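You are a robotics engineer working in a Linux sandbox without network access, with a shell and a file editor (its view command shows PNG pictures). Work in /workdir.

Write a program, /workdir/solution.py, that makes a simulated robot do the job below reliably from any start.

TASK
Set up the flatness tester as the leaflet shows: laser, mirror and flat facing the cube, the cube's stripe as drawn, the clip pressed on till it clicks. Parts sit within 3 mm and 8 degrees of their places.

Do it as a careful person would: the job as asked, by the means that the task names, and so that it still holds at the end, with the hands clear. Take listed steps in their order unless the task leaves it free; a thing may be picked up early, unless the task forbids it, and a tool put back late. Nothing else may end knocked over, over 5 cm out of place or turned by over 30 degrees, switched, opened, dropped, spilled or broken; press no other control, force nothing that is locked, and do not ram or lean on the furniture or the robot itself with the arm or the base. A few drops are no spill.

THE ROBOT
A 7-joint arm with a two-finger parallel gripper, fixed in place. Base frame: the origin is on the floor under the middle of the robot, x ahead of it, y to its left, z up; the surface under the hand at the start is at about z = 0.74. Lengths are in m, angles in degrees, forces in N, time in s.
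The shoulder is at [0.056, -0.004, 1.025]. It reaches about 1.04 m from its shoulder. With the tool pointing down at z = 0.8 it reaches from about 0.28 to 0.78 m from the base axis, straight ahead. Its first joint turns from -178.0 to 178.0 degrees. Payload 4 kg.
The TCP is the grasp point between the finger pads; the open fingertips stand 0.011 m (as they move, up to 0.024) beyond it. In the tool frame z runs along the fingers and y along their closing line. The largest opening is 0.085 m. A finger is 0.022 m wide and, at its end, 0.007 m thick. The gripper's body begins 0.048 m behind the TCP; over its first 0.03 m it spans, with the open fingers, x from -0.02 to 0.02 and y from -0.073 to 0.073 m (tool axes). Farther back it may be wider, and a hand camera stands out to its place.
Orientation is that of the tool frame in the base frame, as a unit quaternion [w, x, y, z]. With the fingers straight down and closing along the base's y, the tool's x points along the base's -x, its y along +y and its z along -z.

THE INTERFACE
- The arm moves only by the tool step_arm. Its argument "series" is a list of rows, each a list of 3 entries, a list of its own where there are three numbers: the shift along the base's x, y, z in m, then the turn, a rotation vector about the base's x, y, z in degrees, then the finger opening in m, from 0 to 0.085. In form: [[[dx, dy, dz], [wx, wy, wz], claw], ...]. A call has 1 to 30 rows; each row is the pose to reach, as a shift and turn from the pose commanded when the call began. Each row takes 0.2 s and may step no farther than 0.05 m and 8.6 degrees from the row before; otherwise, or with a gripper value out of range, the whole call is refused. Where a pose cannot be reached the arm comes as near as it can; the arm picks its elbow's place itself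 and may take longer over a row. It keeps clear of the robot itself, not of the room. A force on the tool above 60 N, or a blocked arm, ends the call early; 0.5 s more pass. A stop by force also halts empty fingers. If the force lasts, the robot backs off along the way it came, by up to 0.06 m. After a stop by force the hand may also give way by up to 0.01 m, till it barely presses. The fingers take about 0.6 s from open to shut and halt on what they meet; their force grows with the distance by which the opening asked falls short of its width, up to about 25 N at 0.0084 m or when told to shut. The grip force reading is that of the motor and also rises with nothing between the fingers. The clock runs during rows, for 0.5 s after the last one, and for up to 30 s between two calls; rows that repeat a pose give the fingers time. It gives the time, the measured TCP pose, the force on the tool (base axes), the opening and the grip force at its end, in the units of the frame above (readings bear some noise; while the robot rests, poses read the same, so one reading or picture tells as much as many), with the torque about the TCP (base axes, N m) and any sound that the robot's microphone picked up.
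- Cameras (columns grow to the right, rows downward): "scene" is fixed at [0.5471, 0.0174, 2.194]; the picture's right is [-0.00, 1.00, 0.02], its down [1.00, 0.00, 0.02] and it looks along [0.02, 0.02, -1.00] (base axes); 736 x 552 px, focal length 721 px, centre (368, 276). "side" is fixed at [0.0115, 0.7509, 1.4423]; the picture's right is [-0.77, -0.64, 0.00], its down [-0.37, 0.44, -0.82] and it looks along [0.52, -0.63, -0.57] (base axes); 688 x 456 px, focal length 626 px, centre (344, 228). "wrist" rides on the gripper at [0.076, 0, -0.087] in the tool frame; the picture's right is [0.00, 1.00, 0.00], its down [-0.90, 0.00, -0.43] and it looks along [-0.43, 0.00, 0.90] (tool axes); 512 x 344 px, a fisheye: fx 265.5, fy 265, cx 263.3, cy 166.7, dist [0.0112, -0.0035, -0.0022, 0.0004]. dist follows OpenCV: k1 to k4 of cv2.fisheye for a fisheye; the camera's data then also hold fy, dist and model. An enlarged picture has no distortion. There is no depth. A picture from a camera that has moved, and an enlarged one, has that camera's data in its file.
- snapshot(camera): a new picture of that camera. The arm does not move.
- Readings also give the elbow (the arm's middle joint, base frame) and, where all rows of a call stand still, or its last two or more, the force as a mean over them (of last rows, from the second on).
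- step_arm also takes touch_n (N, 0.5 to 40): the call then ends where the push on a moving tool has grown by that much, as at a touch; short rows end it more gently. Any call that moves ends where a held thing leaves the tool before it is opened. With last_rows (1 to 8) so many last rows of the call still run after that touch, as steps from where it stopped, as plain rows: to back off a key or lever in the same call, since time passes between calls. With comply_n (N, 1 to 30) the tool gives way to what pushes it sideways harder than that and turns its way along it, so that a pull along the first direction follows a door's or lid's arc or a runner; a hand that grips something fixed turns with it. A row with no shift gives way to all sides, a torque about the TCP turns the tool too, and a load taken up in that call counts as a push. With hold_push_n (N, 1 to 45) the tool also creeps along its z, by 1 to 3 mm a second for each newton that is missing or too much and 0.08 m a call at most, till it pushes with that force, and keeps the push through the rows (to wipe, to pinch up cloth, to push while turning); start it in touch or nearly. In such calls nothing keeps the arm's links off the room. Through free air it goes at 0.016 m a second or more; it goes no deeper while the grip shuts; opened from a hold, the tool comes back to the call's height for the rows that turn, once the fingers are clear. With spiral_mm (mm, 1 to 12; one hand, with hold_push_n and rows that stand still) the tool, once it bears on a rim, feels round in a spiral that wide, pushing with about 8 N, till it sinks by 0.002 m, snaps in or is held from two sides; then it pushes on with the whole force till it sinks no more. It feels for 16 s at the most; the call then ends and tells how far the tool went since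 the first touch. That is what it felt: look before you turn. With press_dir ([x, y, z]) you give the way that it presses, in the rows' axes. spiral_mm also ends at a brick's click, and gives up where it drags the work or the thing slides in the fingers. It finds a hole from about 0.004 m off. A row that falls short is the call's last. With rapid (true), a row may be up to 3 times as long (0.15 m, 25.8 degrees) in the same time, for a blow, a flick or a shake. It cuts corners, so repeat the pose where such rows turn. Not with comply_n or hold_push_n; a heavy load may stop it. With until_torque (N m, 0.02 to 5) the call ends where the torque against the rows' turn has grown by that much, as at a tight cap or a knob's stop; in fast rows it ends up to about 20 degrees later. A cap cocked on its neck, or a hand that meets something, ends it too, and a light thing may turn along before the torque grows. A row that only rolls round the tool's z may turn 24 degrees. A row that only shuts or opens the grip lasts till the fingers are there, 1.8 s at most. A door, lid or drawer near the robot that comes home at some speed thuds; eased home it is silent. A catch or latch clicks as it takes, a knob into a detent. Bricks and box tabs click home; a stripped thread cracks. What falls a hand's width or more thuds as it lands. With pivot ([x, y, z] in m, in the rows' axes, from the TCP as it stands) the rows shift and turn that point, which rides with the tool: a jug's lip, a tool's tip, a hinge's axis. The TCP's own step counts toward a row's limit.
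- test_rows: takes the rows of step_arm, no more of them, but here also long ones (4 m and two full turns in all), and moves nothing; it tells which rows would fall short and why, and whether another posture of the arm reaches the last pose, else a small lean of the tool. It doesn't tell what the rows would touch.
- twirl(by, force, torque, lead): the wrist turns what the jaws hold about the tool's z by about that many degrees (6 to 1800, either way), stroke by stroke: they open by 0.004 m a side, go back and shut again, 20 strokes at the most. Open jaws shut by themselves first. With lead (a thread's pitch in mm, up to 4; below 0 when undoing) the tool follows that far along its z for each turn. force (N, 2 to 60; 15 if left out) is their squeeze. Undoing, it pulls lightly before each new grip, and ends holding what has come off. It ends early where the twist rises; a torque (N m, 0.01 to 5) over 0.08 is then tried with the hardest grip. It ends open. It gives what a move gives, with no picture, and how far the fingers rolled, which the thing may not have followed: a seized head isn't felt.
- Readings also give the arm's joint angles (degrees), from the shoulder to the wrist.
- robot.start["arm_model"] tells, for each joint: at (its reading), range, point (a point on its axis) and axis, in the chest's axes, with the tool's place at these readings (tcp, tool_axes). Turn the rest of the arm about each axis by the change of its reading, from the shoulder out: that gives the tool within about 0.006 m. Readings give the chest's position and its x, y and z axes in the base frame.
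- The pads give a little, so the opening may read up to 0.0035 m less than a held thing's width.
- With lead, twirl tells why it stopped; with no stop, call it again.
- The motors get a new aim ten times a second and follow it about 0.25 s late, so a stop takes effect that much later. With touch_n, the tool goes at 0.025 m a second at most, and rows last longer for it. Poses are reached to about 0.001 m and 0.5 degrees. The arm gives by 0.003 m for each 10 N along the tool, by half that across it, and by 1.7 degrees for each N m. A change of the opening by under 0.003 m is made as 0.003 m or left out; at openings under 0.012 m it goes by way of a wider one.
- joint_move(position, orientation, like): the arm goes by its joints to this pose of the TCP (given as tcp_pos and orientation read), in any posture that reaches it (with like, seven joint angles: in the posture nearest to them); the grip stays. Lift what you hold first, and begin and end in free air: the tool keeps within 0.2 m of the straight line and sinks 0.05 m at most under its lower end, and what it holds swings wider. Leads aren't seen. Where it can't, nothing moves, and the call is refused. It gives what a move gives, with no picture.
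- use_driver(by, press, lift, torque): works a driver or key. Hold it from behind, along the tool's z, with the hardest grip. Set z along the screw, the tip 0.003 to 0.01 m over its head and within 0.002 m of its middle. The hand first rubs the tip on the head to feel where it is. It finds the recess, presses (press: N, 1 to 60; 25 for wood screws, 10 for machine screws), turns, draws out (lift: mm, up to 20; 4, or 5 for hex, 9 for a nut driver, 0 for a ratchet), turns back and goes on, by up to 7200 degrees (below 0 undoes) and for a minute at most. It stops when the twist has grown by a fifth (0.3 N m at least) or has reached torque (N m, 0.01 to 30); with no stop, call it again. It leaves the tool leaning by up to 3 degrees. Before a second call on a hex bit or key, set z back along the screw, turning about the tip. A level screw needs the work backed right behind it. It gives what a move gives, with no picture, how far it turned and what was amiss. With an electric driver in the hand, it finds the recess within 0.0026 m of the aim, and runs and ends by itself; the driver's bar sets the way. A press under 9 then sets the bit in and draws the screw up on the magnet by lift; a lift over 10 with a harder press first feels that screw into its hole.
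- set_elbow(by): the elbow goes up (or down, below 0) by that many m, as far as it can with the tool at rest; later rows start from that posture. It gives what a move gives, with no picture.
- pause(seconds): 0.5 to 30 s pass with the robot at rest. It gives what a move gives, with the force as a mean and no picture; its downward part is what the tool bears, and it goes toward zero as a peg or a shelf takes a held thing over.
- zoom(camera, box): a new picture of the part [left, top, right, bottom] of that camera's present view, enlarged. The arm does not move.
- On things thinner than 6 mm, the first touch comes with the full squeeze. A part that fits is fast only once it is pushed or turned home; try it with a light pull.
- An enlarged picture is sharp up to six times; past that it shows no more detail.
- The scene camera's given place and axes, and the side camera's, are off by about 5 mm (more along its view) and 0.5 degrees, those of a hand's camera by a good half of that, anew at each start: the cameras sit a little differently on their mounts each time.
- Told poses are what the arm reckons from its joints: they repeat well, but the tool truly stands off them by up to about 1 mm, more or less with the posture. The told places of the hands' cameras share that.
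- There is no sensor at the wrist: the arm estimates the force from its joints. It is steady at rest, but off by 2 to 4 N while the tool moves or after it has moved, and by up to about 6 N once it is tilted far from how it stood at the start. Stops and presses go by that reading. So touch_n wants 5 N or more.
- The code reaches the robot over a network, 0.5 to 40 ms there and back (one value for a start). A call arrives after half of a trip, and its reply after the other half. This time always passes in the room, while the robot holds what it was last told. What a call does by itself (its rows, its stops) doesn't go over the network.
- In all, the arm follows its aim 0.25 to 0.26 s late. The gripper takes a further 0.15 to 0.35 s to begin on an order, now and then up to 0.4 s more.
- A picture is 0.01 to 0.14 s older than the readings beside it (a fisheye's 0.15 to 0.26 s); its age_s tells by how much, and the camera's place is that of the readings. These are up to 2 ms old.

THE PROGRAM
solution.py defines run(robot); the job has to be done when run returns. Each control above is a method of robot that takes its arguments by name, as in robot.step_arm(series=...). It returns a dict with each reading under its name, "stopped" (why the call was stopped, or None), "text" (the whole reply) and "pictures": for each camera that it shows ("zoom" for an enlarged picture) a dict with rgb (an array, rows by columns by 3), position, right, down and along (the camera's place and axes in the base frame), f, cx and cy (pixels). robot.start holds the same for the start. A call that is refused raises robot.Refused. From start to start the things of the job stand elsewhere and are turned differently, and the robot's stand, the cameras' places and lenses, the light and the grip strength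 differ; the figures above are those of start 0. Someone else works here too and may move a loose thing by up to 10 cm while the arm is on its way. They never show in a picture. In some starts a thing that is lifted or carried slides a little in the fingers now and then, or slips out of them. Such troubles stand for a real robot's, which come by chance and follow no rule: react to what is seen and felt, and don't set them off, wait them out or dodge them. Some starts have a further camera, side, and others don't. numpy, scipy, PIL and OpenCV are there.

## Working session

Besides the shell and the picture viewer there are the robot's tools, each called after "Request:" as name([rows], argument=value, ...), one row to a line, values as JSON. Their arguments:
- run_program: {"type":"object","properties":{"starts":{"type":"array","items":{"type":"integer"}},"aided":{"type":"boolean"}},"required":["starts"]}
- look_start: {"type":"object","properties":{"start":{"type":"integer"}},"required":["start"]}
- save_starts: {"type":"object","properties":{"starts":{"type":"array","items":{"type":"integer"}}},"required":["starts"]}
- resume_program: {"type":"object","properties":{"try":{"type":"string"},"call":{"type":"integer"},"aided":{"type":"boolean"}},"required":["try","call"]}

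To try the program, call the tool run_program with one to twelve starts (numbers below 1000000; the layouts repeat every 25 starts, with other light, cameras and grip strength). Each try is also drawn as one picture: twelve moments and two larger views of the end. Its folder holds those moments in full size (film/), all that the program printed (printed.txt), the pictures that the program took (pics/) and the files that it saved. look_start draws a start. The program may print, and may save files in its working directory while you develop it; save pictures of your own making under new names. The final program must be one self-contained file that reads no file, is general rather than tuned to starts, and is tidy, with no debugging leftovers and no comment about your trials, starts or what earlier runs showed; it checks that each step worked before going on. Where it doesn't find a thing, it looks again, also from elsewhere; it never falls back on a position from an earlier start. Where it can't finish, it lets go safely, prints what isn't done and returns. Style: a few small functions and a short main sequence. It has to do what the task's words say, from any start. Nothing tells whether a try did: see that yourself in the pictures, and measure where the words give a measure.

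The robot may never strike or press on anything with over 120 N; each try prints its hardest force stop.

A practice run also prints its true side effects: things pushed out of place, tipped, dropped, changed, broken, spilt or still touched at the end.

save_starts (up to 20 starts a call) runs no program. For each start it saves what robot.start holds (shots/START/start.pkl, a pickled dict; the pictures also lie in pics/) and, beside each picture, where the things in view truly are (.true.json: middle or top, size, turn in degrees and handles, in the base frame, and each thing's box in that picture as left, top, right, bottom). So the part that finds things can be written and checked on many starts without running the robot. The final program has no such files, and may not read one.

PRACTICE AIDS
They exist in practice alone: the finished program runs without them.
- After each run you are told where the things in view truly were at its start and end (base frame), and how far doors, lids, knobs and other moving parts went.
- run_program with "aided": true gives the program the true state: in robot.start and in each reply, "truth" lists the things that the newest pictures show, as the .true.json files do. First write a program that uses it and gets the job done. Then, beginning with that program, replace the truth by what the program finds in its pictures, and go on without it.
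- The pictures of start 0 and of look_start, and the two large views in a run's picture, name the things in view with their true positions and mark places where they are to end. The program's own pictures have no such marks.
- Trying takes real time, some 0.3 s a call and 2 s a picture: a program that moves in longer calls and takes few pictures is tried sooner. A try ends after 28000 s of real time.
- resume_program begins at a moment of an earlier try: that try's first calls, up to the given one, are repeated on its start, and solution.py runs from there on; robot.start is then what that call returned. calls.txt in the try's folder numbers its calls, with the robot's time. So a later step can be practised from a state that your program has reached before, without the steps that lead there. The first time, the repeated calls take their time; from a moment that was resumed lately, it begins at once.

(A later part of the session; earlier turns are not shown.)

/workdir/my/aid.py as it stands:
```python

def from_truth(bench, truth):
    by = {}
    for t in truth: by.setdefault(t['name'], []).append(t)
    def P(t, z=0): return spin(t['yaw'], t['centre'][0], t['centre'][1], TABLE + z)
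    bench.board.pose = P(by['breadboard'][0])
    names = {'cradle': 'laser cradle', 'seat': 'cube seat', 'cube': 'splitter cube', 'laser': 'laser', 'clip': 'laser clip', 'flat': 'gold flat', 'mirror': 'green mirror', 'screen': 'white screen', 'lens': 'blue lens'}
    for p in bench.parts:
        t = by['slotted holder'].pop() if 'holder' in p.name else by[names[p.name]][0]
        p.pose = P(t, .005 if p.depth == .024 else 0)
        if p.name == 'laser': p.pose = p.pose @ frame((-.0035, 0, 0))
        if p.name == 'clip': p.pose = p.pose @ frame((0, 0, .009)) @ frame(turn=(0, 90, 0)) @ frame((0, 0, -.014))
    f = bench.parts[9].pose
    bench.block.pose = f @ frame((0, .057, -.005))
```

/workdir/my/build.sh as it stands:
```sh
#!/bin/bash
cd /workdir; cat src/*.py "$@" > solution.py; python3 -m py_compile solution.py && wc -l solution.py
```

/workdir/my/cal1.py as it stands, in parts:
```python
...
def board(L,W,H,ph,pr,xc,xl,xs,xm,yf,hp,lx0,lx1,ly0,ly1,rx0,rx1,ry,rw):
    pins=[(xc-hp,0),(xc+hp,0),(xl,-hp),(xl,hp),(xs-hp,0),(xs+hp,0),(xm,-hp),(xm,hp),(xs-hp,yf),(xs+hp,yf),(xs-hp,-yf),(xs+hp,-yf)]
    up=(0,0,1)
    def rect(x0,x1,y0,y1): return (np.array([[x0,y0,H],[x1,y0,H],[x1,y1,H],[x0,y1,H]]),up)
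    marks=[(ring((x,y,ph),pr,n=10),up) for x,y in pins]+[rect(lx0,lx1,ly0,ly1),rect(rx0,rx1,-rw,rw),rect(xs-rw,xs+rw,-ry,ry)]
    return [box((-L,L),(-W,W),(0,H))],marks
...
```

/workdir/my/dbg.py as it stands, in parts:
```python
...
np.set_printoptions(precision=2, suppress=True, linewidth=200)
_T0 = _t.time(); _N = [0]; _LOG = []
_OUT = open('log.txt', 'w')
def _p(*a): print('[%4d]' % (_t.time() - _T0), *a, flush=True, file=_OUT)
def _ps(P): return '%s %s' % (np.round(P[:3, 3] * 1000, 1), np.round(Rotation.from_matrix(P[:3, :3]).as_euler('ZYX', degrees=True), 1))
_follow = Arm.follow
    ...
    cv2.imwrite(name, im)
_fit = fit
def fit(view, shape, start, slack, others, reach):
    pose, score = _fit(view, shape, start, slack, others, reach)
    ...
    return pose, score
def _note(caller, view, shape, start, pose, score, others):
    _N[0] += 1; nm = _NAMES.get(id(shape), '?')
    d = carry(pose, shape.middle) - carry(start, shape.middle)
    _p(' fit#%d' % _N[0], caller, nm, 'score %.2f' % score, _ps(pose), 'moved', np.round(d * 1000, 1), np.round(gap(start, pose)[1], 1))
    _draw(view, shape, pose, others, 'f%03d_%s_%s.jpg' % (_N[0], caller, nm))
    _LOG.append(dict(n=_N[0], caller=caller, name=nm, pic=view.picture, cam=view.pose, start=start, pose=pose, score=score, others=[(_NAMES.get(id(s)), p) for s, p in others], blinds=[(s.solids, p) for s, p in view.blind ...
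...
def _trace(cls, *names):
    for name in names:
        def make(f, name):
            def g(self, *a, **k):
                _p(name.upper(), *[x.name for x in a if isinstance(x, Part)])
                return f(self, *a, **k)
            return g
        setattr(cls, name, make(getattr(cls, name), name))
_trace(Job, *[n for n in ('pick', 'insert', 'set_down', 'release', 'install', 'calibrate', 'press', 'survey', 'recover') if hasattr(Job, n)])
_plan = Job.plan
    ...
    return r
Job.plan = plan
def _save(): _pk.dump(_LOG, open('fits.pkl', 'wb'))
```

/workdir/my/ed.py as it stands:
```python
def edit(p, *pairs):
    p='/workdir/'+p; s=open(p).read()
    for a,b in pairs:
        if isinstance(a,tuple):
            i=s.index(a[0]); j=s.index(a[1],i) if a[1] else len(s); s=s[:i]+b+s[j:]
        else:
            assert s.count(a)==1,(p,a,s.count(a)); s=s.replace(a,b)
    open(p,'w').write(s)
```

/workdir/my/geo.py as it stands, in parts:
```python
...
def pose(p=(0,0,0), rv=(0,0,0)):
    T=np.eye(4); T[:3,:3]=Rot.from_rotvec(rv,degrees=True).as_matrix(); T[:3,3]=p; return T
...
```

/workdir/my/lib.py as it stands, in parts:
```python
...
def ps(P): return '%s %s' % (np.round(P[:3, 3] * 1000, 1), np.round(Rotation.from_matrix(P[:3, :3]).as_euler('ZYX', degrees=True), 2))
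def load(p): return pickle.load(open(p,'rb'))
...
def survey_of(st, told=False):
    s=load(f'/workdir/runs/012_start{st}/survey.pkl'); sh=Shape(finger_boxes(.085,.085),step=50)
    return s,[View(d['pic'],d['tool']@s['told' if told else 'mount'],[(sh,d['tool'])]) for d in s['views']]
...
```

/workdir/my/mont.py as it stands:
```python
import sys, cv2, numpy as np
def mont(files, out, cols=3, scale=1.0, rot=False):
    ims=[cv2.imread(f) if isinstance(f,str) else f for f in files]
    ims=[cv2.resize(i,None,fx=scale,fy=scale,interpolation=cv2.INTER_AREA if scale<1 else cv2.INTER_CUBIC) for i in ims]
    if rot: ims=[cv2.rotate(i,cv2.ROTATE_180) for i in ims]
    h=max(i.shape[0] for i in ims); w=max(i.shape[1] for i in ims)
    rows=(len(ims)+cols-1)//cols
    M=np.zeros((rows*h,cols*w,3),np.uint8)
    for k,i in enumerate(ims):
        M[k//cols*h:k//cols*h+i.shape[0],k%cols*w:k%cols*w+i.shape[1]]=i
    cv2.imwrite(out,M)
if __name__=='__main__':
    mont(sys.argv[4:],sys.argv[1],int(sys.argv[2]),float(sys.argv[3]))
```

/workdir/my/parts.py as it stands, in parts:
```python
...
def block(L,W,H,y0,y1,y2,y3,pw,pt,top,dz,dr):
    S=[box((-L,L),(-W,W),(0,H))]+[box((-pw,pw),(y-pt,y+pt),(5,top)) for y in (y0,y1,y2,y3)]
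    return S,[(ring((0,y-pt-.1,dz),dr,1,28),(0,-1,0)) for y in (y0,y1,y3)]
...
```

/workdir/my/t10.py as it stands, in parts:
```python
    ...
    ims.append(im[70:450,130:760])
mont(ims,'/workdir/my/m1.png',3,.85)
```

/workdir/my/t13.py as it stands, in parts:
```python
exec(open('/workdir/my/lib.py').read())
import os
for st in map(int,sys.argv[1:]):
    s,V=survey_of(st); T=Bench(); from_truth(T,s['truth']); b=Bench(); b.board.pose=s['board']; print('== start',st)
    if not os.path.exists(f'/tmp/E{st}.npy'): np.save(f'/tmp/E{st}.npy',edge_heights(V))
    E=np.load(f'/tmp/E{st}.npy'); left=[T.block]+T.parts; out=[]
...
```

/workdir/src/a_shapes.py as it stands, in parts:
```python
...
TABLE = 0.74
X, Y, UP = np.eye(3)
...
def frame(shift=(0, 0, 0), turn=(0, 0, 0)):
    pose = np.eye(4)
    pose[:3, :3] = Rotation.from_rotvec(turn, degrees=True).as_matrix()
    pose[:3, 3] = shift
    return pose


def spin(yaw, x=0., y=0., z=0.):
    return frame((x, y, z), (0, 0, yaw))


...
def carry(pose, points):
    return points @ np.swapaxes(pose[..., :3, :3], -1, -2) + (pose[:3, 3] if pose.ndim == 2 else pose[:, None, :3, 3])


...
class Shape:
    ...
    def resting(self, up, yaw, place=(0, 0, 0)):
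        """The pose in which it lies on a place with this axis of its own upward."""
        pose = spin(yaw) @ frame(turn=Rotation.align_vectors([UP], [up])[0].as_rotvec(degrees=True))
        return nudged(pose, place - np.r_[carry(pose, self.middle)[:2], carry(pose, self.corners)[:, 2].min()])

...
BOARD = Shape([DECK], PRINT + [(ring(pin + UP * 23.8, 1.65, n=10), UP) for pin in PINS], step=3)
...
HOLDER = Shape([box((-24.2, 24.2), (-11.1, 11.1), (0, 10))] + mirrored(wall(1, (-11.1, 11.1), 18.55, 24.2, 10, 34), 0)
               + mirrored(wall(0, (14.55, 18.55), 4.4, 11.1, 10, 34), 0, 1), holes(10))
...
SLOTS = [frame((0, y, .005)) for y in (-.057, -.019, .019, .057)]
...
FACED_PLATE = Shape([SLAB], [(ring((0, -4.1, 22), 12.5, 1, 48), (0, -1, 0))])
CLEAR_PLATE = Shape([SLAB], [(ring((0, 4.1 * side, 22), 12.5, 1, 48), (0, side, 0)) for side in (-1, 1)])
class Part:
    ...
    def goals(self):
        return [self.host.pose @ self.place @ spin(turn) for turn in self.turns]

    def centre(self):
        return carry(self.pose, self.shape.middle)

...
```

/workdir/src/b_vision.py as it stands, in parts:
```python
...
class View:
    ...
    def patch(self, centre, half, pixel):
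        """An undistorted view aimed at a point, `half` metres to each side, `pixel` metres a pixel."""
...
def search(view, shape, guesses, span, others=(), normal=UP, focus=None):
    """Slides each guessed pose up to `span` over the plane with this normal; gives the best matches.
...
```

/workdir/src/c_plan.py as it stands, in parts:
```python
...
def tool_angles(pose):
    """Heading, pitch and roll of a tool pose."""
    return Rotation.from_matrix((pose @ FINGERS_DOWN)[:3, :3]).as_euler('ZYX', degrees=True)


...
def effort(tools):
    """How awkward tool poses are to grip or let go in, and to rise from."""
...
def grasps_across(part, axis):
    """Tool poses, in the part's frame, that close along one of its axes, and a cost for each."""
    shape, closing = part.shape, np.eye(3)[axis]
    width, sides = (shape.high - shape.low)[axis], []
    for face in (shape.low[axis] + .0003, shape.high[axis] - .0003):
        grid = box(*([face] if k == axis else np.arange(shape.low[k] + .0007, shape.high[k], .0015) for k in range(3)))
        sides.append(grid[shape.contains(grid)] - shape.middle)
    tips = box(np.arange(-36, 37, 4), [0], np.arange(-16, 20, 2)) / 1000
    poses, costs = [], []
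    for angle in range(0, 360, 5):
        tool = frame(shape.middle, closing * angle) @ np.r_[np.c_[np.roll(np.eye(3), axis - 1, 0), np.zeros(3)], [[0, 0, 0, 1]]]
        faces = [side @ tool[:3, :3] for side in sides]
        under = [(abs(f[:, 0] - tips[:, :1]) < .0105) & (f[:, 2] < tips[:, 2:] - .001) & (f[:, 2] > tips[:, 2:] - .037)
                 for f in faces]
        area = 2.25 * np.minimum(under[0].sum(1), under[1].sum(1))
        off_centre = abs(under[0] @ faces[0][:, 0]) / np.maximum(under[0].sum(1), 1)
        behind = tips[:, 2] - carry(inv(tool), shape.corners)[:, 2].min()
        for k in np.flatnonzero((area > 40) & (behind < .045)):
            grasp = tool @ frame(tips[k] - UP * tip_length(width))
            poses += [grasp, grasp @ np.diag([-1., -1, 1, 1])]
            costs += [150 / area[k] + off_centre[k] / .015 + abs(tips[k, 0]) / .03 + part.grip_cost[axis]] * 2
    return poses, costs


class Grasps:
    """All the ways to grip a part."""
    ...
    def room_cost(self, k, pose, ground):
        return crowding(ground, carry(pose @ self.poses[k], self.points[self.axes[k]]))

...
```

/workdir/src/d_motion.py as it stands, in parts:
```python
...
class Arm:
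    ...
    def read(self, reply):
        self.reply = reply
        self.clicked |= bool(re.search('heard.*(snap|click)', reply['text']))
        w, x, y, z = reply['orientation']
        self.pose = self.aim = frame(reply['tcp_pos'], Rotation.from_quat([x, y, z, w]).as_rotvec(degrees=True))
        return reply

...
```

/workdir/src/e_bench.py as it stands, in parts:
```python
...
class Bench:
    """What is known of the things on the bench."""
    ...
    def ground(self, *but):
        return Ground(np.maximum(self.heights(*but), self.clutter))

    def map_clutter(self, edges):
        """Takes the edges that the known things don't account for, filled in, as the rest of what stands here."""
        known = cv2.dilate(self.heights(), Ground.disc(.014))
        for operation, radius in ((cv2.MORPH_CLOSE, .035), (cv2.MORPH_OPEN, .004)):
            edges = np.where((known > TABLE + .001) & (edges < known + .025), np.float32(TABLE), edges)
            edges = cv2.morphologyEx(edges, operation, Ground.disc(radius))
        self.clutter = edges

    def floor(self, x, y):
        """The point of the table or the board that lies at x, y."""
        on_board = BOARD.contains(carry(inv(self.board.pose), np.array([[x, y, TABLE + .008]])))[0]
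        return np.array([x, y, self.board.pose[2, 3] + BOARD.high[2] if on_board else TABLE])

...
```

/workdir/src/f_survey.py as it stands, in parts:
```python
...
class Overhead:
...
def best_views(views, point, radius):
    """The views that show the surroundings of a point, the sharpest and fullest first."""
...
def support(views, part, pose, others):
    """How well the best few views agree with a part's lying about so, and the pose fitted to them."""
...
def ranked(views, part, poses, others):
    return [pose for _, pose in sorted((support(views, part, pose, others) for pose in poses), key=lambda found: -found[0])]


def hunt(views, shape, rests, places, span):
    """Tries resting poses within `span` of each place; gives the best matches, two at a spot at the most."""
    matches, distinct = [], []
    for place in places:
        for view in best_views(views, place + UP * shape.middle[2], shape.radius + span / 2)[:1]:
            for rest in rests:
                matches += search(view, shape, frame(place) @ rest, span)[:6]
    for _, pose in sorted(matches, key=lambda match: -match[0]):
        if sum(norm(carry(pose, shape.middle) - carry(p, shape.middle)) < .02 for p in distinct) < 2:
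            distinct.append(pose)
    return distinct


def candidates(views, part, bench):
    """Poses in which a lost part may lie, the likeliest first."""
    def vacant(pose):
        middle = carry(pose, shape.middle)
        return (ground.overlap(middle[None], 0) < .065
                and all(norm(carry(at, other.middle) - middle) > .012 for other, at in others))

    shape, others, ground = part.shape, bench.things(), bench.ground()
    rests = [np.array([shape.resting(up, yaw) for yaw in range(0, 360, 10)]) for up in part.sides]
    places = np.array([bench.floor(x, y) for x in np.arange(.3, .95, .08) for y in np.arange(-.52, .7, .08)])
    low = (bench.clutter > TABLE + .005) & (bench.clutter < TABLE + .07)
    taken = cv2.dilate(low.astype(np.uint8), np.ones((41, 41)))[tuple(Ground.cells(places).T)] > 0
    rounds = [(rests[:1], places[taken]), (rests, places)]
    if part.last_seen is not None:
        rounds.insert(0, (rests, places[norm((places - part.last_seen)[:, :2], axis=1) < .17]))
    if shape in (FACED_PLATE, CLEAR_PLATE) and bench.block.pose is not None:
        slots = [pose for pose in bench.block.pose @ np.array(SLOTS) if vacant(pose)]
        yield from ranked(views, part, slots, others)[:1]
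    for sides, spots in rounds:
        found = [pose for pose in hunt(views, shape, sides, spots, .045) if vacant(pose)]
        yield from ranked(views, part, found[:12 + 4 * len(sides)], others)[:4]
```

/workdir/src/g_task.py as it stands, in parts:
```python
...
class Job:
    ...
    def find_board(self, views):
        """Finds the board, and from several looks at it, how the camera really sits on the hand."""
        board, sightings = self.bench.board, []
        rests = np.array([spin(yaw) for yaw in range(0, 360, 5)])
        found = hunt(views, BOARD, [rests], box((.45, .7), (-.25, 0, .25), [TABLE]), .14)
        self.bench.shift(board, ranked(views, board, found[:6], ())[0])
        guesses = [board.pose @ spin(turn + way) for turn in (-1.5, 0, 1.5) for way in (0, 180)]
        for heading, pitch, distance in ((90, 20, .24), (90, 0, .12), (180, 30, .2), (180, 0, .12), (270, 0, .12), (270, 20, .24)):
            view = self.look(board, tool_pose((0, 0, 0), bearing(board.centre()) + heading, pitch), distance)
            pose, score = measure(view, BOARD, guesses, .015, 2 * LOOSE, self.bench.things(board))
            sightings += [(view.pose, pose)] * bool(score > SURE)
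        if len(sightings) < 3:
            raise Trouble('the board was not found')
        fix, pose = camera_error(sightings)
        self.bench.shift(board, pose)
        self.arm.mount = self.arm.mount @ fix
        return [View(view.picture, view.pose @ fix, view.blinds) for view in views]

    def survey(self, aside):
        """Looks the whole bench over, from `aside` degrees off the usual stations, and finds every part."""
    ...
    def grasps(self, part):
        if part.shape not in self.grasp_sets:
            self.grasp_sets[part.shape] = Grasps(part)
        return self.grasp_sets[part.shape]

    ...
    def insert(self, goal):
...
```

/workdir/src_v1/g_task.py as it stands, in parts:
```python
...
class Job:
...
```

```bash
cd /workdir; cat > my/t14.py <<'E'
exec(open('/workdir/my/lib.py').read())
ims=[]
for st in map(int,sys.argv[1:]):
    s,V=survey_of(st); T=Bench(); from_truth(T,s['truth']); b=Bench(); b.board.pose=s['board']; print('== start',st)
    E=np.load(f'/tmp/E{st}.npy')
    for p in T.parts:
        if p.shape is HOLDER:
            vs=best_views(V,p.centre(),.05)
            r=[search(v,HOLDER,[HOLDER.resting(UP,y,(*p.centre()[:2],TABLE)) for y in range(0,180,10)],.045)[0] for v in vs[:3]]
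            print(p.centre(),len(vs),[('%.2f'%a,int(1000*norm(carry(q,HOLDER.middle)-p.centre()))) for a,q in r],'%.2f'%support(V,p,p.pose,())[0])
            ims.append(vs[0].patch(p.centre(),.05,.0005).rgb[...,::-1])
    places = np.array([b.floor(x, y) for x in np.arange(.3, .95, .08) for y in np.arange(-.52, .7, .08)])
    F=hunt(V,HOLDER,[np.array([HOLDER.resting(UP,y) for y in range(0,180,10)])],places,.045)
    print([[i for i,q in enumerate(F) if norm(carry(q,HOLDER.middle)-p.centre())<.01] for p in T.parts if p.shape is HOLDER])
    t=time.time(); print(sorted(['%.2f'%support(V,T.parts[5],q,())[0] for q in F[:60]])[::-1][:20],time.time()-t)
mont(ims,'/workdir/my/m1.png',8,1)
E
python3 my/t14.py 1 7
```

```text
== start 1
[ 0.81 -0.4   0.76] 6 [('0.57', 1), ('0.46', 2), ('0.40', 1)] 0.44
[ 0.38 -0.23  0.76] 3 [('0.55', 0), ('0.42', 1), ('0.42', 0)] 0.39
[ 0.74 -0.24  0.76] 7 [('0.50', 1), ('0.51', 1), ('0.46', 1)] 0.43
[ 0.37 -0.13  0.76] 4 [('0.48', 1), ('0.46', 1), ('0.48', 1)] 0.43
[[2, 6], [0, 8], [5, 56], [1, 30]]
['0.44', '0.44', '0.43', '0.43', '0.39', '0.39', '0.29', '0.29', '0.28', '0.28', '0.27', '0.27', '0.24', '0.23', '0.22', '0.22', '0.22', '0.21', '0.21', '0.21'] 7.75865912437439
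== start 7
[0.43 0.07 0.76] 5 [('0.56', 1), ('0.56', 1), ('0.44', 1)] 0.49
[ 0.37 -0.04  0.76] 3 [('0.50', 1), ('0.46', 1), ('0.52', 1)] 0.42
[ 0.83 -0.09  0.76] 11 [('0.56', 1), ('0.44', 1), ('0.52', 1)] 0.38
[ 0.69 -0.12  0.76] 9 [('0.46', 1), ('0.51', 1), ('0.46', 0)] 0.45
[[2, 4], [1, 5], [3, 7], [0, 10]]
['0.49', '0.49', '0.46', '0.45', '0.40', '0.38', '0.38', '0.34', '0.28', '0.27', '0.26', '0.24', '0.24', '0.24', '0.24', '0.23', '0.23', '0.23', '0.23', '0.23'] 8.092091083526611
```

View /workdir/my/m1.png

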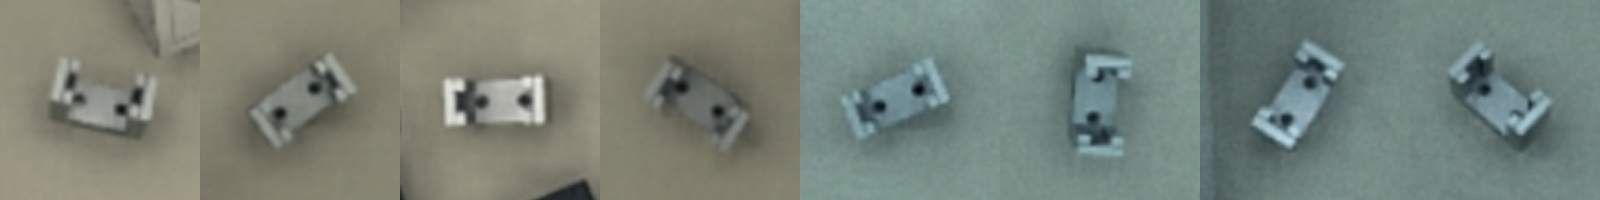

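```bash
cd /workdir; python3 - <<'E'
exec(open('my/ed.py').read())
edit('src/f_survey.py',
("""            for rest in rests:
                matches += search(view, shape, frame(place) @ rest, span)[:6]
""","""            matches += search(view, shape, [frame(place) @ rest for rest in rests], span)[:6]
"""),
(("    rests = [np.array(", None), """    places = np.array([bench.floor(x, y) for x in np.arange(.3, .95, .08) for y in np.arange(-.52, .7, .08)])
    rounds = [(part.sides[:1], places), (part.sides, places)]
    if part.last_seen is not None:
        rounds.insert(0, (part.sides, places[norm((places - part.last_seen)[:, :2], axis=1) < .17]))
    if shape in (FACED_PLATE, CLEAR_PLATE) and bench.block.pose is not None:
        yield from ranked(views, part, filter(vacant, bench.block.pose @ np.array(SLOTS)), others)[:1]
    for sides, spots in rounds:
        found = []
        for up in sides:
            rests = [shape.resting(up, yaw) for yaw in range(0, 180 if abs(up[2]) and 180 in part.turns else 360, 10)]
            found += [pose for pose in hunt(views, shape, rests, spots, .045) if vacant(pose)][:20]
        yield from ranked(views, part, found, others)[:4]
"""))
edit('src/g_task.py',
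("""        rests = np.array([spin(yaw) for yaw in range(0, 360, 5)])
        found = hunt(views, BOARD, [rests], box""","""        found = hunt(views, BOARD, [spin(yaw) for yaw in range(0, 360, 5)], box"""))
E
(python3 my/t13.py 1 2 3 4 5 > /tmp/a.txt 2>&1 & python3 my/t13.py 7 8 9 10 11 > /tmp/b.txt 2>&1; wait); cat /tmp/a.txt /tmp/b.txt | cut -c1-400
```

```text
Still running in the background as job /tmp/bash_jobs.1000/78b0bdec3aa6 (pid 3119).
```

```bash
cd /workdir; python3 - <<'E'
exec(open('my/ed.py').read())
edit('my/dbg.py',
(("_fit = fit\n","def _note("),""),
(("_trace(Job,",None),'''_trace(Job, *[n for n in ('pick', 'insert', 'set_down', 'put_down', 'release', 'install', 'find_board', 'press', 'survey', 'withdraw', 'find', 'identify', 'find_marks') if hasattr(Job, n)])
_plan = Job.plan
def plan(self, part):
    r = _plan(self, part); g = self.grasps(part); k = r[0]; gr = self.bench.ground(part)
    _p(' plan', part.name, 'axis', g.axes[k], 'costs %.1f' % g.costs[k], [('%.1f' % effort(P @ g.poses[k:k + 1])[0], g.room_cost(k, P, gr), np.round(tool_angles(P @ g.poses[k])).tolist()) for P in (part.pose, r[1])], 'tcp', np.round(g.poses[k][:3, 3] * 1000, 1), _ps(r[1]), r[2:])
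    return r
Job.plan = plan
_print = print
def _p(*a): _print('[%4d]' % (_t.time() - _T0), *a, flush=True, file=_OUT)
def print(*a): _p('PRINT', *a); _print(*a)
_find_marks = Job.find_marks
def find_marks(self, part, view):
    r = _find_marks(self, part, view); _p(' marks ->', _ps(part.pose)); return r
Job.find_marks = find_marks
_eh = edge_heights; _S = [0]; _JOB = []
def edge_heights(views):
    E = _eh(views); _S[0] += 1; b = _JOB[0].bench
    _pk.dump(dict(views=[dict(pic=v.picture, cam=v.pose, tool=v.blinds[0][1], fingers=v.blinds[0][0].solids) for v in views], edges=E,
                  parts={p.name: (p.pose, p.last_seen, p.fitted) for p in (b.board, b.block, *b.parts)}), open('survey%d.pkl' % _S[0], 'wb'))
    return E
_init = Job.__init__
def init(self, robot): _JOB.append(self); _init(self, robot)
Job.__init__ = init
_run = run
def run(robot):
    try: _run(robot)
    finally:
        _pk.dump(_LOG, open('fits.pkl', 'wb'))
        if _JOB: b = _JOB[0].bench; _pk.dump({p.name: (p.pose, p.last_seen, p.fitted) for p in (b.board, b.block, *b.parts)}, open('end.pkl', 'wb'))
'''),
("_T0 = _t.time(); _N = [0]; _LOG = []\n","_T0 = _t.time(); _N = [0]; _LOG = []\n_print = print\n"),
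("def _p(*a): print('[%4d]' % (_t.time() - _T0), *a, flush=True, file=_OUT)\n","def _p(*a): _print('[%4d]' % (_t.time() - _T0), *a, flush=True, file=_OUT)\n"))
s=open('my/dbg.py').read().replace("Job.plan = plan\n_print = print\ndef _p(*a): _print('[%4d]' % (_t.time() - _T0), *a, flush=True, file=_OUT)\n","Job.plan = plan\n"); open('my/dbg.py','w').write(s)
E
df -h /workdir | tail -1; du -sh runs/008_start0
```

```text
/dev/vda        252G  2.5G   79G   4% /
70M	runs/008_start0
```

```bash
cat /tmp/bash_jobs.1000/78b0bdec3aa6/stdout
```

```text
== start 1
slotte#0:1mm/14s flat#0:0mm/0s mirror#0:1mm/0s screen#0:1mm/0s lens#0:0mm/0s seat#0:2mm/15s laser#0:1mm/27s cradle#0:0mm/16s cube#0:0mm/12s clip#0:0mm/21s flat h#0:0mm/17s mirror#0:0mm/17s screen#0:0mm/16s lens h#0:5mm/15s
cradle:1.2/1s seat:0.6/1s cube:1.2/1s laser:5.6/1s clip:9.1/12s flat h:5.4/1s mirror:0.7/0s screen:0.5/0s lens h:0.4/0s flat:1.8/1s mirror:1.7/0s screen:1.7/1s lens:1.7/0s
== start 2
slotte#0:0mm/14s flat#0:0mm/0s mirror#0:0mm/0s screen#0:0mm/0s lens#0:1mm/0s seat#0:1mm/14s laser#0:0mm/25s cradle#0:0mm/15s cube#0:1mm/12s clip#0:0mm/20s flat h#0:0mm/15s mirror#0:0mm/15s screen#0:2mm/15s lens h#0:1mm/16s
cradle:2.8/1s seat:0.7/1s cube:1.1/1s laser:4.4/1s clip:9.1/10s flat h:2.3/1s mirror:1.0/0s screen:1.6/0s lens h:0.3/0s flat:2.3/1s mirror:2.3/0s screen:1.8/1s lens:1.7/0s
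== start 3
slotte#0:1mm/13s flat#0:1mm/0s mirror#0:0mm/0s screen#0:0mm/0s lens#0:0mm/0s seat#0:0mm/14s laser#0:0mm/25s cradle#0:0mm/15s cube#0:0mm/12s clip#0:1mm/21s flat h#0:0mm/17s mirror#0:0mm/16s screen#0:1mm/15s lens h#0:1mm/16s
cradle:1.2/1s seat:1.1/1s cube:0.6/1s laser:5.6/1s clip:FAIL/11s flat h:0.4/1s mirror:0.3/0s screen:0.3/0s lens h:3.0/0s flat:1.8/1s mirror:1.7/0s screen:1.7/1s lens:1.7/0s
== start 4
slotte#0:0mm/15s flat#0:0mm/0s mirror#0:1mm/0s screen#0:1mm/0s lens#0:0mm/0s seat#0:1mm/15s laser#0:1mm/26s cradle#0:2mm/15s cube#0:1mm/11s clip#0:1mm/19s flat h#0:0mm/15s mirror#0:1mm/15s screen#0:1mm/15s lens h#0:1mm/16s
cradle:1.2/1s seat:0.7/1s cube:1.4/1s laser:3.3/1s clip:FAIL/18s flat h:0.7/1s mirror:0.6/0s screen:0.3/0s lens h:1.9/0s flat:1.7/1s mirror:3.7/0s screen:1.7/1s lens:1.7/0s
== start 5
slotte#0:1mm/13s flat#0:1mm/0s mirror#0:1mm/0s screen#0:0mm/0s lens#0:2mm/0s seat#0:1mm/15s laser#0:0mm/25s cradle#0:1mm/15s cube#0:1mm/11s clip#0:0mm/20s flat h#0:0mm/16s mirror#0:1mm/16s screen#0:2mm/16s lens h#0:1mm/16s
cradle:6.0/1s seat:0.6/1s cube:1.1/1s laser:3.4/1s clip:9.1/13s flat h:0.3/1s mirror:0.4/0s screen:1.2/0s lens h:4.6/0s flat:1.7/1s mirror:1.7/0s screen:1.7/1s lens:1.7/0s
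== start 7
slotte#0:1mm/14s flat#0:0mm/0s mirror#0:0mm/0s screen#0:0mm/0s lens#0:0mm/0s seat#0:1mm/15s laser#0:1mm/26s cradle#0:0mm/16s cube#0:0mm/12s clip#0:0mm/21s flat h#0:1mm/17s mirror#0:0mm/17s screen#0:0mm/16s lens h#0:1mm/15s
cradle:1.2/1s seat:1.9/1s cube:1.1/1s laser:4.5/1s clip:9.8/13s flat h:0.8/1s mirror:0.3/0s screen:1.7/0s lens h:4.1/0s flat:1.7/1s mirror:1.7/0s screen:1.7/1s lens:1.7/0s
== start 8
slotte#0:2mm/14s flat#0:1mm/0s mirror#0:2mm/0s screen#0:1mm/0s lens#0:2mm/0s seat#0:0mm/14s laser#0:7mm/26s cradle#0:1mm/15s cube#0:1mm/12s clip#0:1mm/19s flat h#0:2mm/15s mirror#0:3mm/15s screen#0:0mm/15s lens h#0:1mm/15s
cradle:1.2/1s seat:0.7/1s cube:0.6/1s laser:5.7/1s clip:9.3/12s flat h:0.5/1s mirror:0.5/0s screen:1.1/0s lens h:0.4/0s flat:1.7/1s mirror:1.7/0s screen:1.7/1s lens:1.7/0s
== start 9
slotte#0:1mm/13s flat#0:0mm/0s mirror#0:1mm/0s screen#0:0mm/0s lens#0:0mm/0s seat#0:1mm/14s laser#0:0mm/24s cradle#0:0mm/16s cube#0:0mm/12s clip#0:0mm/20s flat h#0:0mm/16s mirror#0:0mm/16s screen#0:1mm/15s lens h#0:0mm/16s
cradle:1.2/1s seat:0.6/1s cube:1.4/1s laser:3.3/1s clip:9.1/14s flat h:2.4/1s mirror:1.9/0s screen:1.9/0s lens h:0.7/0s flat:1.7/1s mirror:1.7/0s screen:1.7/1s lens:1.7/0s
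== start 10
slotte#0:1mm/14s flat#0:1mm/0s mirror#0:0mm/0s screen#0:1mm/0s lens#0:1mm/0s seat#0:0mm/15s laser#0:0mm/26s cradle#0:0mm/16s cube#0:0mm/12s clip#0:1mm/21s flat h#0:0mm/16s mirror#0:0mm/15s screen#0:0mm/16s lens h#0:0mm/16s
cradle:1.3/1s seat:1.6/1s cube:0.6/1s laser:3.3/1s clip:6.6>7.4>9.1/39s flat h:0.9/1s mirror:0.5/0s screen:0.5/0s lens h:0.7/0s flat:1.7/1s mirror:1.7/0s screen:1.7/1s lens:1.7/0s
== start 11
slotte#0:1mm/14s flat#0:1mm/0s mirror#0:1mm/0s screen#0:2mm/0s lens#0:2mm/0s seat#0:1mm/14s laser#0:2mm/23s cradle#0:2mm/16s cube#0:3mm/12s clip#0:0mm/21s flat h#0:2mm/16s mirror#0:1mm/16s screen#0:0mm/16s lens h#0:0mm/16s
cradle:3.3/1s seat:0.6/1s cube:5.1/1s laser:4.1/1s clip:9.5/12s flat h:0.5/1s mirror:2.5/0s screen:0.5/0s lens h:0.3/0s flat:1.9/1s mirror:1.8/0s screen:1.7/1s lens:1.7/0s
```

```bash
cd /workdir; cat > my/t15.py <<'E'
exec(open('/workdir/my/lib.py').read())
for st in map(int,sys.argv[1:]):
    s=load(f'/workdir/runs/012_start{st}/survey.pkl'); b=Bench(); from_truth(b,s['truth']); b.map_clutter(np.load(f'/tmp/E{st}.npy'))
    for p in b.parts[:4]: p.pose=p.goals()[0]
    p=b.parts[4]; g=Grasps(p); gr=b.ground(p); e=effort(p.pose@g.poses)
    print(st,ps(p.pose),'n per axis',np.bincount(g.axes,minlength=3),'reachable',np.bincount(g.axes[np.isfinite(e)],minlength=3))
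    ks=np.flatnonzero(np.isfinite(e)); rc=np.array([g.room_cost(k,p.pose,gr) for k in ks]); print(' with room',np.bincount(g.axes[ks[np.isfinite(rc)]],minlength=3))
    tot=e[ks]+rc+g.costs[ks]
    for i in np.argsort(tot)[:3]: k=ks[i]; print('  ',g.axes[k],g.costs[k],e[k],rc[i],tool_angles(p.pose@g.poses[k]),g.poses[k][:3,3]*1000)
E
python3 my/t15.py 3 4 10; sed -i 's/(area > 40)/(area > 15)/' src/c_plan.py; python3 my/t15.py 3 4 10
```

```text
3 [772.  314.5 749. ] [125.  90.   0.] n per axis [22368 17774     0] reachable [0 0 0]
 with room [0 0 0]
4 [815.2 341.  749. ] [121.  90.   0.] n per axis [22368 17774     0] reachable [0 0 0]
 with room [0 0 0]
10 [744.3 318.7 749. ] [-11.  90.   0.] n per axis [22368 17774     0] reachable [   0 2412    0]
 with room [  0 722   0]
   1 0.7587983591936289 0.39053744358191134 0.0 [169.  15.   0.] [-20.1    0.     8.56]
   1 0.7587983591936289 0.39053744358191134 0.0 [-11. -15.   0.] [-20.1    0.     8.56]
   1 0.9328663979828926 0.3850118461001558 0.0 [-11. -15.   0.] [-22.03   0.     8.05]
3 [772.  314.5 749. ] [125.  90.   0.] n per axis [28420 20832 12430] reachable [   0    0 1077]
 with room [ 0  0 90]
   2 10.968689597844431 0.28698979591836615 0.7 [-145.   15.   -0.] [-19.98  17.78  13.95]
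   2 11.102022931177764 0.28698979591836615 0.7 [-145.   15.   -0.] [-18.95  21.64  13.95]
   2 11.69880706270093 0.5102040816326519 0.0 [-145.   20.   -0.] [-21.61  16.38  13.95]
4 [815.2 341.  749. ] [121.  90.   0.] n per axis [28420 20832 12430] reachable [  0   0 575]
 with room [ 0  0 44]
   2 10.736115289156071 0.7971938775510197 0.7 [-149.   25.   -0.] [-20.1   18.2   13.95]
   2 11.640910301994962 0.7971938775510197 0.0 [-149.   25.   -0.] [-21.91  19.04  13.95]
   2 11.69880706270093 1.268001128858374 0.0 [-149.   20.   -0.] [-21.61  16.38  13.95]
10 [744.3 318.7 749. ] [-11.  90.   0.] n per axis [28420 20832 12430] reachable [   0 2786 1506]
 with room [  0 975  84]
   1 0.7587983591936289 0.39053744358191134 0.0 [169.  15.   0.] [-20.1    0.     8.56]
   1 0.7587983591936289 0.39053744358191134 0.0 [-11. -15.   0.] [-20.1    0.     8.56]
   1 0.9328663979828926 0.3850118461001558 0.0 [169.  15.   0.] [-22.03   0.     8.05]<sys>:0: UserWarning: Gimbal lock detected. Setting third angle to zero since it is not possible to uniquely determine all angles.
<sys>:0: UserWarning: Gimbal lock detected. Setting third angle to zero since it is not possible to uniquely determine all angles.
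```

```bash
cd /workdir; my/build.sh my/dbg.py
```

```text
1322 solution.py
```

Request:
run_program(starts=[0,3,4,5,6,11])

```text
start 0: the program ran to its end; ended at 1096 s after 470 calls; force stops 0; side effects: dc sphere tipped; dc sphere was pushed out of place; picture: runs/013_start0/film.png
truly, at the start (base frame, m): breadboard middle [0.466, 0.089, 0.752], turned 149.0 degrees; slotted holder middle [0.395, -0.151, 0.757], turned 130.0 degrees; gold flat middle [0.573, -0.115, 0.768], turned -86.0 degrees; slotted holder middle [0.696, 0.024, 0.757], turned 72.0 degrees; blue lens middle [0.61, -0.112, 0.768], turned -86.0 degrees; slotted holder middle [0.556, -0.193, 0.757], turned -87.0 degrees; white screen middle [0.648, -0.11, 0.768], turned -86.0 degrees; slotted holder middle [0.739, -0.191, 0.757], turned -45.0 degrees; green mirror middle [0.686, -0.107, 0.768], turned -86.0 degrees; cube seat middle [0.681, 0.112, 0.753], turned -77.0 degrees; splitter cube middle [0.673, 0.305, 0.752], turned -22.0 degrees; laser cradle middle [0.589, 0.315, 0.756], turned -68.0 degrees; laser middle [0.652, 0.48, 0.752], turned 48.0 degrees; laser clip middle [0.515, 0.318, 0.749], turned 153.0 degrees; slotted block middle [0.629, -0.111, 0.749], turned -86.0 degrees
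truly, at the end (base frame, m): breadboard middle [0.466, 0.089, 0.752], turned 149.0 degrees; slotted holder middle [0.395, -0.151, 0.757], turned 130.0 degrees; gold flat middle [0.573, -0.115, 0.768], turned -86.0 degrees; slotted holder middle [0.696, 0.024, 0.757], turned 72.0 degrees; blue lens middle [0.61, -0.112, 0.768], turned -86.0 degrees; slotted holder middle [0.556, -0.193, 0.757], turned -87.0 degrees; white screen middle [0.648, -0.11, 0.768], turned -86.0 degrees; slotted holder middle [0.739, -0.191, 0.757], turned -45.0 degrees; green mirror middle [0.686, -0.107, 0.768], turned -86.0 degrees; cube seat middle [0.373, 0.334, 0.758], turned -49.0 degrees; splitter cube middle [0.501, -0.624, 0.752], turned 70.0 degrees; laser cradle middle [0.55, 0.038, 0.772], turned -31.0 degrees; laser middle [0.652, 0.48, 0.752], turned 48.0 degrees; laser clip middle [0.515, 0.318, 0.749], turned 153.0 degrees; red plug middle [0.339, 0.463, 0.747], turned 0.0 degrees; black plug middle [0.292, 0.463, 0.747], turned 0.0 degrees
Looking again: the mirror was not found
Looking again: the cradle was not found
Looking again: the cube is not in the hand as it was
Looking again: stopped in row 5: the held thing left the tool; the commanded pose is now the measured one
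Looking again: the seat has slid too far in the fingers
Looking again: it found no way there; nothing moved
Looking again: it found no way there; nothing moved
Looking again: it found no way there; nothing moved
Looking again: it found no way there; nothing moved
Looking again: it found no way there; nothing moved
Looking again: it found no way there; nothing moved
Looking again: it found no way there; nothing moved
Looking again: it found no way there; nothing moved
Looking again: it found no way there; nothing moved
Not done: seat in its place, cube in its place, laser in its place, clip in its place, flat holder in its place, mirror holder in its place, screen holder in its place, lens holder in its place, flat in its place, mirror in its place, screen in its place, lens in its place, clip clicked

start 3: the program ran to its end; ended at 2724 s after 1254 calls; force stops 0; side effects: none; picture: runs/013_start3/film.png
truly, at the start (base frame, m): breadboard middle [0.682, 0.102, 0.752], turned -88.0 degrees; slotted holder middle [0.507, 0.087, 0.757], turned -102.0 degrees; gold flat middle [0.623, -0.113, 0.768], turned -87.0 degrees; slotted holder middle [0.497, -0.159, 0.757], turned -155.0 degrees; blue lens middle [0.661, -0.111, 0.768], turned -87.0 degrees; slotted holder middle [0.555, -0.228, 0.757], turned 167.0 degrees; white screen middle [0.699, -0.109, 0.768], turned -87.0 degrees; slotted holder middle [0.768, -0.188, 0.757], turned 151.0 degrees; green mirror middle [0.737, -0.107, 0.768], turned -87.0 degrees; cube seat middle [0.592, 0.455, 0.753], turned 89.0 degrees; splitter cube middle [0.503, 0.358, 0.752], turned 74.0 degrees; laser cradle middle [0.444, 0.051, 0.756], turned 109.0 degrees; laser middle [0.766, 0.389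, 0.752], turned 169.0 degrees; laser clip middle [0.764, 0.326, 0.749], turned 125.0 degrees; slotted block middle [0.68, -0.11, 0.749], turned -87.0 degrees; disk rest middle [0.555, -0.305, 0.752], turned 90.0 degrees
truly, at the end (base frame, m): breadboard middle [0.682, 0.102, 0.752], turned -88.0 degrees; slotted holder middle [0.507, 0.087, 0.757], turned -102.0 degrees; gold flat middle [0.624, -0.125, 0.768], turned -82.0 degrees; slotted holder middle [0.497, -0.159, 0.757], turned -155.0 degrees; blue lens middle [0.663, -0.12, 0.768], turned -82.0 degrees; slotted holder middle [0.555, -0.228, 0.757], turned 167.0 degrees; white screen middle [0.701, -0.114, 0.768], turned -82.0 degrees; slotted holder middle [0.768, -0.188, 0.757], turned 151.0 degrees; green mirror middle [0.739, -0.108, 0.768], turned -82.0 degrees; cube seat middle [0.683, 0.072, 0.769], turned -87.0 degrees; splitter cube middle [0.683, 0.072, 0.788], turned -87.0 degrees; laser cradle middle [0.678, 0.199, 0.772], turned 94.0 degrees; laser middle [0.677, 0.196, 0.788], turned -86.0 degrees; laser clip middle [0.665, 0.192, 0.794], turned -89.0 degrees; black plug middle [0.342, 0.463, 0.747], turned 0.0 degrees; yellow plug middle [0.295, 0.463, 0.747], turned 0.0 degrees
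Looking again: the mirror was not found
solution.py:1170: UserWarning: Gimbal lock detected. Setting third angle to zero since it is not possible to uniquely determine all angles.
  k, target, final = self.plan(part)
Looking again: the clip did not stay where it was put
Looking again: the clip was not found
Looking again: there is no room to grip the cradle
Looking again: the fingers missed the cradle
Looking again: there is no room to grip the cradle
Looking again: there is no room to grip the cradle
Looking again: there is no room to grip the cradle
Looking again: there is no room to grip the cradle
Looking again: there is no room to grip the cradle
Looking again: there is no room to grip the cradle
Looking again: there is no room to grip the cradle
Looking again: there is no room to grip the cradle
Looking again: there is no room to grip the cradle
Not done: cradle in its place, laser in its place, clip in its place, flat holder in its place, mirror holder in its place, screen holder in its place, lens holder in its place, flat in its place, mirror in its place, screen in its place, lens in its place, clip clicked

start 4: the program ran to its end; ended at 952 s after 434 calls; force stops 0; side effects: none; picture: runs/013_start4/film.png
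truly, at the start (base frame, m): breadboard middle [0.509, 0.029, 0.752], turned 174.0 degrees; slotted holder middle [0.782, -0.211, 0.757], turned 46.0 degrees; gold flat middle [0.573, -0.129, 0.768], turned -97.0 degrees; slotted holder middle [0.436, -0.138, 0.757], turned 22.0 degrees; blue lens middle [0.611, -0.133, 0.768], turned -97.0 degrees; slotted holder middle [0.735, 0.088, 0.757], turned 81.0 degrees; white screen middle [0.649, -0.138, 0.768], turned -97.0 degrees; slotted holder middle [0.735, -0.032, 0.757], turned -125.0 degrees; green mirror middle [0.686, -0.142, 0.768], turned -97.0 degrees; cube seat middle [0.41, 0.214, 0.753], turned 110.0 degrees; splitter cube middle [0.759, 0.185, 0.752], turned 67.0 degrees; laser cradle middle [0.68, 0.182, 0.756], turned -126.0 degrees; laser middle [0.609, 0.272, 0.752], turned 108.0 degrees; laser clip middle [0.808, 0.353, 0.749], turned 121.0 degrees; blue plug middle [0.483, 0.413, 0.747], turned 0.0 degrees; green plug middle [0.436, 0.413, 0.747], turned 0.0 degrees
truly, at the end (base frame, m): breadboard middle [0.509, 0.029, 0.752], turned 174.0 degrees; slotted holder middle [0.542, 0.025, 0.773], turned -96.0 degrees; gold flat middle [0.472, -0.038, 0.789], turned 174.0 degrees; slotted holder middle [0.472, -0.038, 0.773], turned 174.0 degrees; blue lens middle [0.542, 0.026, 0.789], turned -96.0 degrees; slotted holder middle [0.402, 0.04, 0.773], turned 83.0 degrees; white screen middle [0.487, 0.101, 0.789], turned -6.0 degrees; slotted holder middle [0.487, 0.101, 0.773], turned 174.0 degrees; green mirror middle [0.401, 0.04, 0.789], turned 83.0 degrees; cube seat middle [0.48, 0.032, 0.769], turned 173.0 degrees; splitter cube middle [0.48, 0.032, 0.788], turned 173.0 degrees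; laser cradle middle [0.607, 0.018, 0.772], turned -6.0 degrees; laser middle [0.604, 0.018, 0.788], turned 174.0 degrees; laser clip middle [0.607, 0.018, 0.79], turned 174.0 degrees; black plug middle [0.342, 0.413, 0.747], turned 0.0 degrees; yellow plug middle [0.295, 0.413, 0.747], turned 0.0 degrees
solution.py:1170: UserWarning: Gimbal lock detected. Setting third angle to zero since it is not possible to uniquely determine all angles.
  k, target, final = self.plan(part)
Looking again: the clip has slid too far in the fingers
The flatness tester is set up.

start 5: the program ran to its end; ended at 1538 s after 752 calls; force stops 0; side effects: none; picture: runs/013_start5/film.png
truly, at the start (base frame, m): breadboard middle [0.589, 0.223, 0.752], turned -87.0 degrees; slotted holder middle [0.729, 0.059, 0.757], turned 115.0 degrees; gold flat middle [0.563, 0.033, 0.768], turned -88.0 degrees; slotted holder middle [0.769, -0.039, 0.757], turned 6.0 degrees; blue lens middle [0.601, 0.034, 0.768], turned -88.0 degrees; slotted holder middle [0.567, -0.085, 0.757], turned 137.0 degrees; white screen middle [0.639, 0.036, 0.768], turned -88.0 degrees; slotted holder middle [0.817, -0.099, 0.757], turned -11.0 degrees; green mirror middle [0.677, 0.037, 0.768], turned -88.0 degrees; cube seat middle [0.447, 0.471, 0.753], turned -100.0 degrees; splitter cube middle [0.367, 0.524, 0.752], turned 169.0 degrees; laser cradle middle [0.688, 0.578, 0.756], turned -167.0 degrees; laser middle [0.605, 0.46, 0.752], turned 1.0 degrees; laser clip middle [0.434, 0.253, 0.749], turned -111.0 degrees; disk rest middle [0.505, -0.21, 0.752], turned 90.0 degrees; disk rest middle [0.505, -0.155, 0.752], turned 90.0 degrees
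truly, at the end (base frame, m): breadboard middle [0.589, 0.223, 0.752], turned -87.0 degrees; slotted holder middle [0.661, 0.197, 0.773], turned 93.0 degrees; gold flat middle [0.662, 0.197, 0.789], turned -88.0 degrees; slotted holder middle [0.521, 0.189, 0.773], turned -87.0 degrees; blue lens middle [0.588, 0.257, 0.789], turned -177.0 degrees; slotted holder middle [0.596, 0.115, 0.773], turned -177.0 degrees; white screen middle [0.521, 0.188, 0.789], turned -87.0 degrees; slotted holder middle [0.588, 0.256, 0.773], turned 3.0 degrees; green mirror middle [0.596, 0.115, 0.789], turned -178.0 degrees; cube seat middle [0.591, 0.193, 0.769], turned -87.0 degrees; splitter cube middle [0.592, 0.194, 0.788], turned -87.0 degrees; laser cradle middle [0.584, 0.321, 0.772], turned 94.0 degrees; laser middle [0.584, 0.318, 0.788], turned -86.0 degrees; laser clip middle [0.584, 0.321, 0.79], turned 94.0 degrees
Looking again: the lens was not found
Looking again: there is no room to grip the cradle
Looking again: there is no room to grip the cradle
Looking again: there is no room to grip the cradle
Looking again: the clip is not where it was
The flatness tester is set up.

start 6: the program ran to its end; ended at 1103 s after 511 calls; force stops 0; side effects: none; picture: runs/013_start6/film.png
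truly, at the start (base frame, m): breadboard middle [0.719, -0.027, 0.752], turned -93.0 degrees; slotted holder middle [0.885, -0.224, 0.757], turned -48.0 degrees; gold flat middle [0.62, -0.231, 0.768], turned -88.0 degrees; slotted holder middle [0.646, -0.33, 0.757], turned 180.0 degrees; blue lens middle [0.658, -0.229, 0.768], turned -88.0 degrees; slotted holder middle [0.783, -0.299, 0.757], turned 21.0 degrees; white screen middle [0.696, -0.228, 0.768], turned -88.0 degrees; slotted holder middle [0.449, -0.207, 0.757], turned 80.0 degrees; green mirror middle [0.734, -0.227, 0.768], turned -88.0 degrees; cube seat middle [0.773, 0.186, 0.753], turned -134.0 degrees; splitter cube middle [0.566, 0.057, 0.752], turned 114.0 degrees; laser cradle middle [0.49, -0.08, 0.756], turned 57.0 degrees; laser middle [0.562, 0.254, 0.752], turned 90.0 degrees; laser clip middle [0.557, 0.169, 0.749], turned 124.0 degrees; disk rest middle [0.605, -0.405, 0.752], turned 90.0 degrees; disk rest middle [0.605, -0.46, 0.752], turned 90.0 degrees
truly, at the end (base frame, m): breadboard middle [0.719, -0.027, 0.752], turned -93.0 degrees; slotted holder middle [0.648, -0.053, 0.773], turned -92.0 degrees; gold flat middle [0.788, -0.061, 0.789], turned -93.0 degrees; slotted holder middle [0.788, -0.061, 0.773], turned -93.0 degrees; blue lens middle [0.72, 0.007, 0.789], turned 177.0 degrees; slotted holder middle [0.721, 0.007, 0.773], turned -3.0 degrees; white screen middle [0.648, -0.053, 0.789], turned -92.0 degrees; slotted holder middle [0.714, -0.134, 0.773], turned 177.0 degrees; green mirror middle [0.714, -0.134, 0.789], turned 177.0 degrees; cube seat middle [0.718, -0.056, 0.769], turned -93.0 degrees; splitter cube middle [0.718, -0.057, 0.788], turned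 87.0 degrees; laser cradle middle [0.724, 0.071, 0.772], turned 87.0 degrees; laser middle [0.725, 0.067, 0.788], turned -93.0 degrees; laser clip middle [0.724, 0.071, 0.79], turned -93.0 degrees; yellow plug middle [0.345, 0.363, 0.747], turned 0.0 degrees; black plug middle [0.392, 0.363, 0.747], turned 0.0 degrees
Looking again: the arm fell short
Looking again: the arm fell short
Looking again: the arm fell short
Looking again: the arm fell short
Looking again: it found no way there; nothing moved
Looking again: the seat has left its place
The flatness tester is set up.

start 11: the program ran to its end; ended at 2513 s after 1265 calls; force stops 0; side effects: none; picture: runs/013_start11/film.png
truly, at the start (base frame, m): breadboard middle [0.699, 0.142, 0.752], turned -88.0 degrees; slotted holder middle [0.533, -0.037, 0.757], turned -80.0 degrees; gold flat middle [0.65, -0.097, 0.768], turned -87.0 degrees; slotted holder middle [0.823, -0.226, 0.757], turned -74.0 degrees; blue lens middle [0.688, -0.096, 0.768], turned -87.0 degrees; slotted holder middle [0.388, -0.219, 0.757], turned -59.0 degrees; white screen middle [0.726, -0.094, 0.768], turned -87.0 degrees; slotted holder middle [0.47, -0.089, 0.757], turned 14.0 degrees; green mirror middle [0.764, -0.092, 0.768], turned -87.0 degrees; cube seat middle [0.48, 0.284, 0.753], turned -4.0 degrees; splitter cube middle [0.798, 0.389, 0.752], turned -114.0 degrees; laser cradle middle [0.559, 0.523, 0.756], turned 32.0 degrees; laser middle [0.428, 0.178, 0.752], turned -151.0 degrees; laser clip middle [0.528, 0.19, 0.749], turned -48.0 degrees
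truly, at the end (base frame, m): breadboard middle [0.699, 0.142, 0.752], turned -88.0 degrees; slotted holder middle [0.533, -0.037, 0.757], turned -80.0 degrees; gold flat middle [0.65, -0.098, 0.768], turned -88.0 degrees; slotted holder middle [0.823, -0.226, 0.757], turned -74.0 degrees; blue lens middle [0.688, -0.096, 0.768], turned -88.0 degrees; slotted holder middle [0.388, -0.219, 0.757], turned -59.0 degrees; white screen middle [0.726, -0.094, 0.768], turned -88.0 degrees; slotted holder middle [0.47, -0.089, 0.757], turned 14.0 degrees; green mirror middle [0.764, -0.094, 0.768], turned -86.0 degrees; cube seat middle [0.494, 0.084, 0.758], turned -167.0 degrees; splitter cube middle [0.798, 0.389, 0.752], turned -114.0 degrees; laser cradle middle [0.696, 0.24, 0.772], turned 92.0 degrees; laser middle [0.428, 0.178, 0.752], turned -151.0 degrees; laser clip middle [0.528, 0.19, 0.749], turned -48.0 degrees; black plug middle [0.342, 0.513, 0.747], turned 0.0 degrees; yellow plug middle [0.295, 0.513, 0.747], turned 0.0 degrees
Looking again: the seat is not where it was
Looking again: the seat has slid too far in the fingers
Looking again: the board was not found
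Looking again: the board is not where it was
Looking again: the fingers missed the seat
Looking again: the fingers missed the seat
Looking again: the fingers missed the seat
Looking again: the fingers missed the seat
Looking again: there is no room to grip the seat
Looking again: there is no room to grip the seat
Looking again: there is no room to grip the seat
Looking again: there is no room to grip the seat
Looking again: there is no room to grip the seat
Looking again: there is no room to grip the seat
Not done: seat in its place, cube in its place, laser in its place, clip in its place, flat holder in its place, mirror holder in its place, screen holder in its place, lens holder in its place, flat in its place, mirror in its place, screen in its place, lens in its place, clip clicked
```

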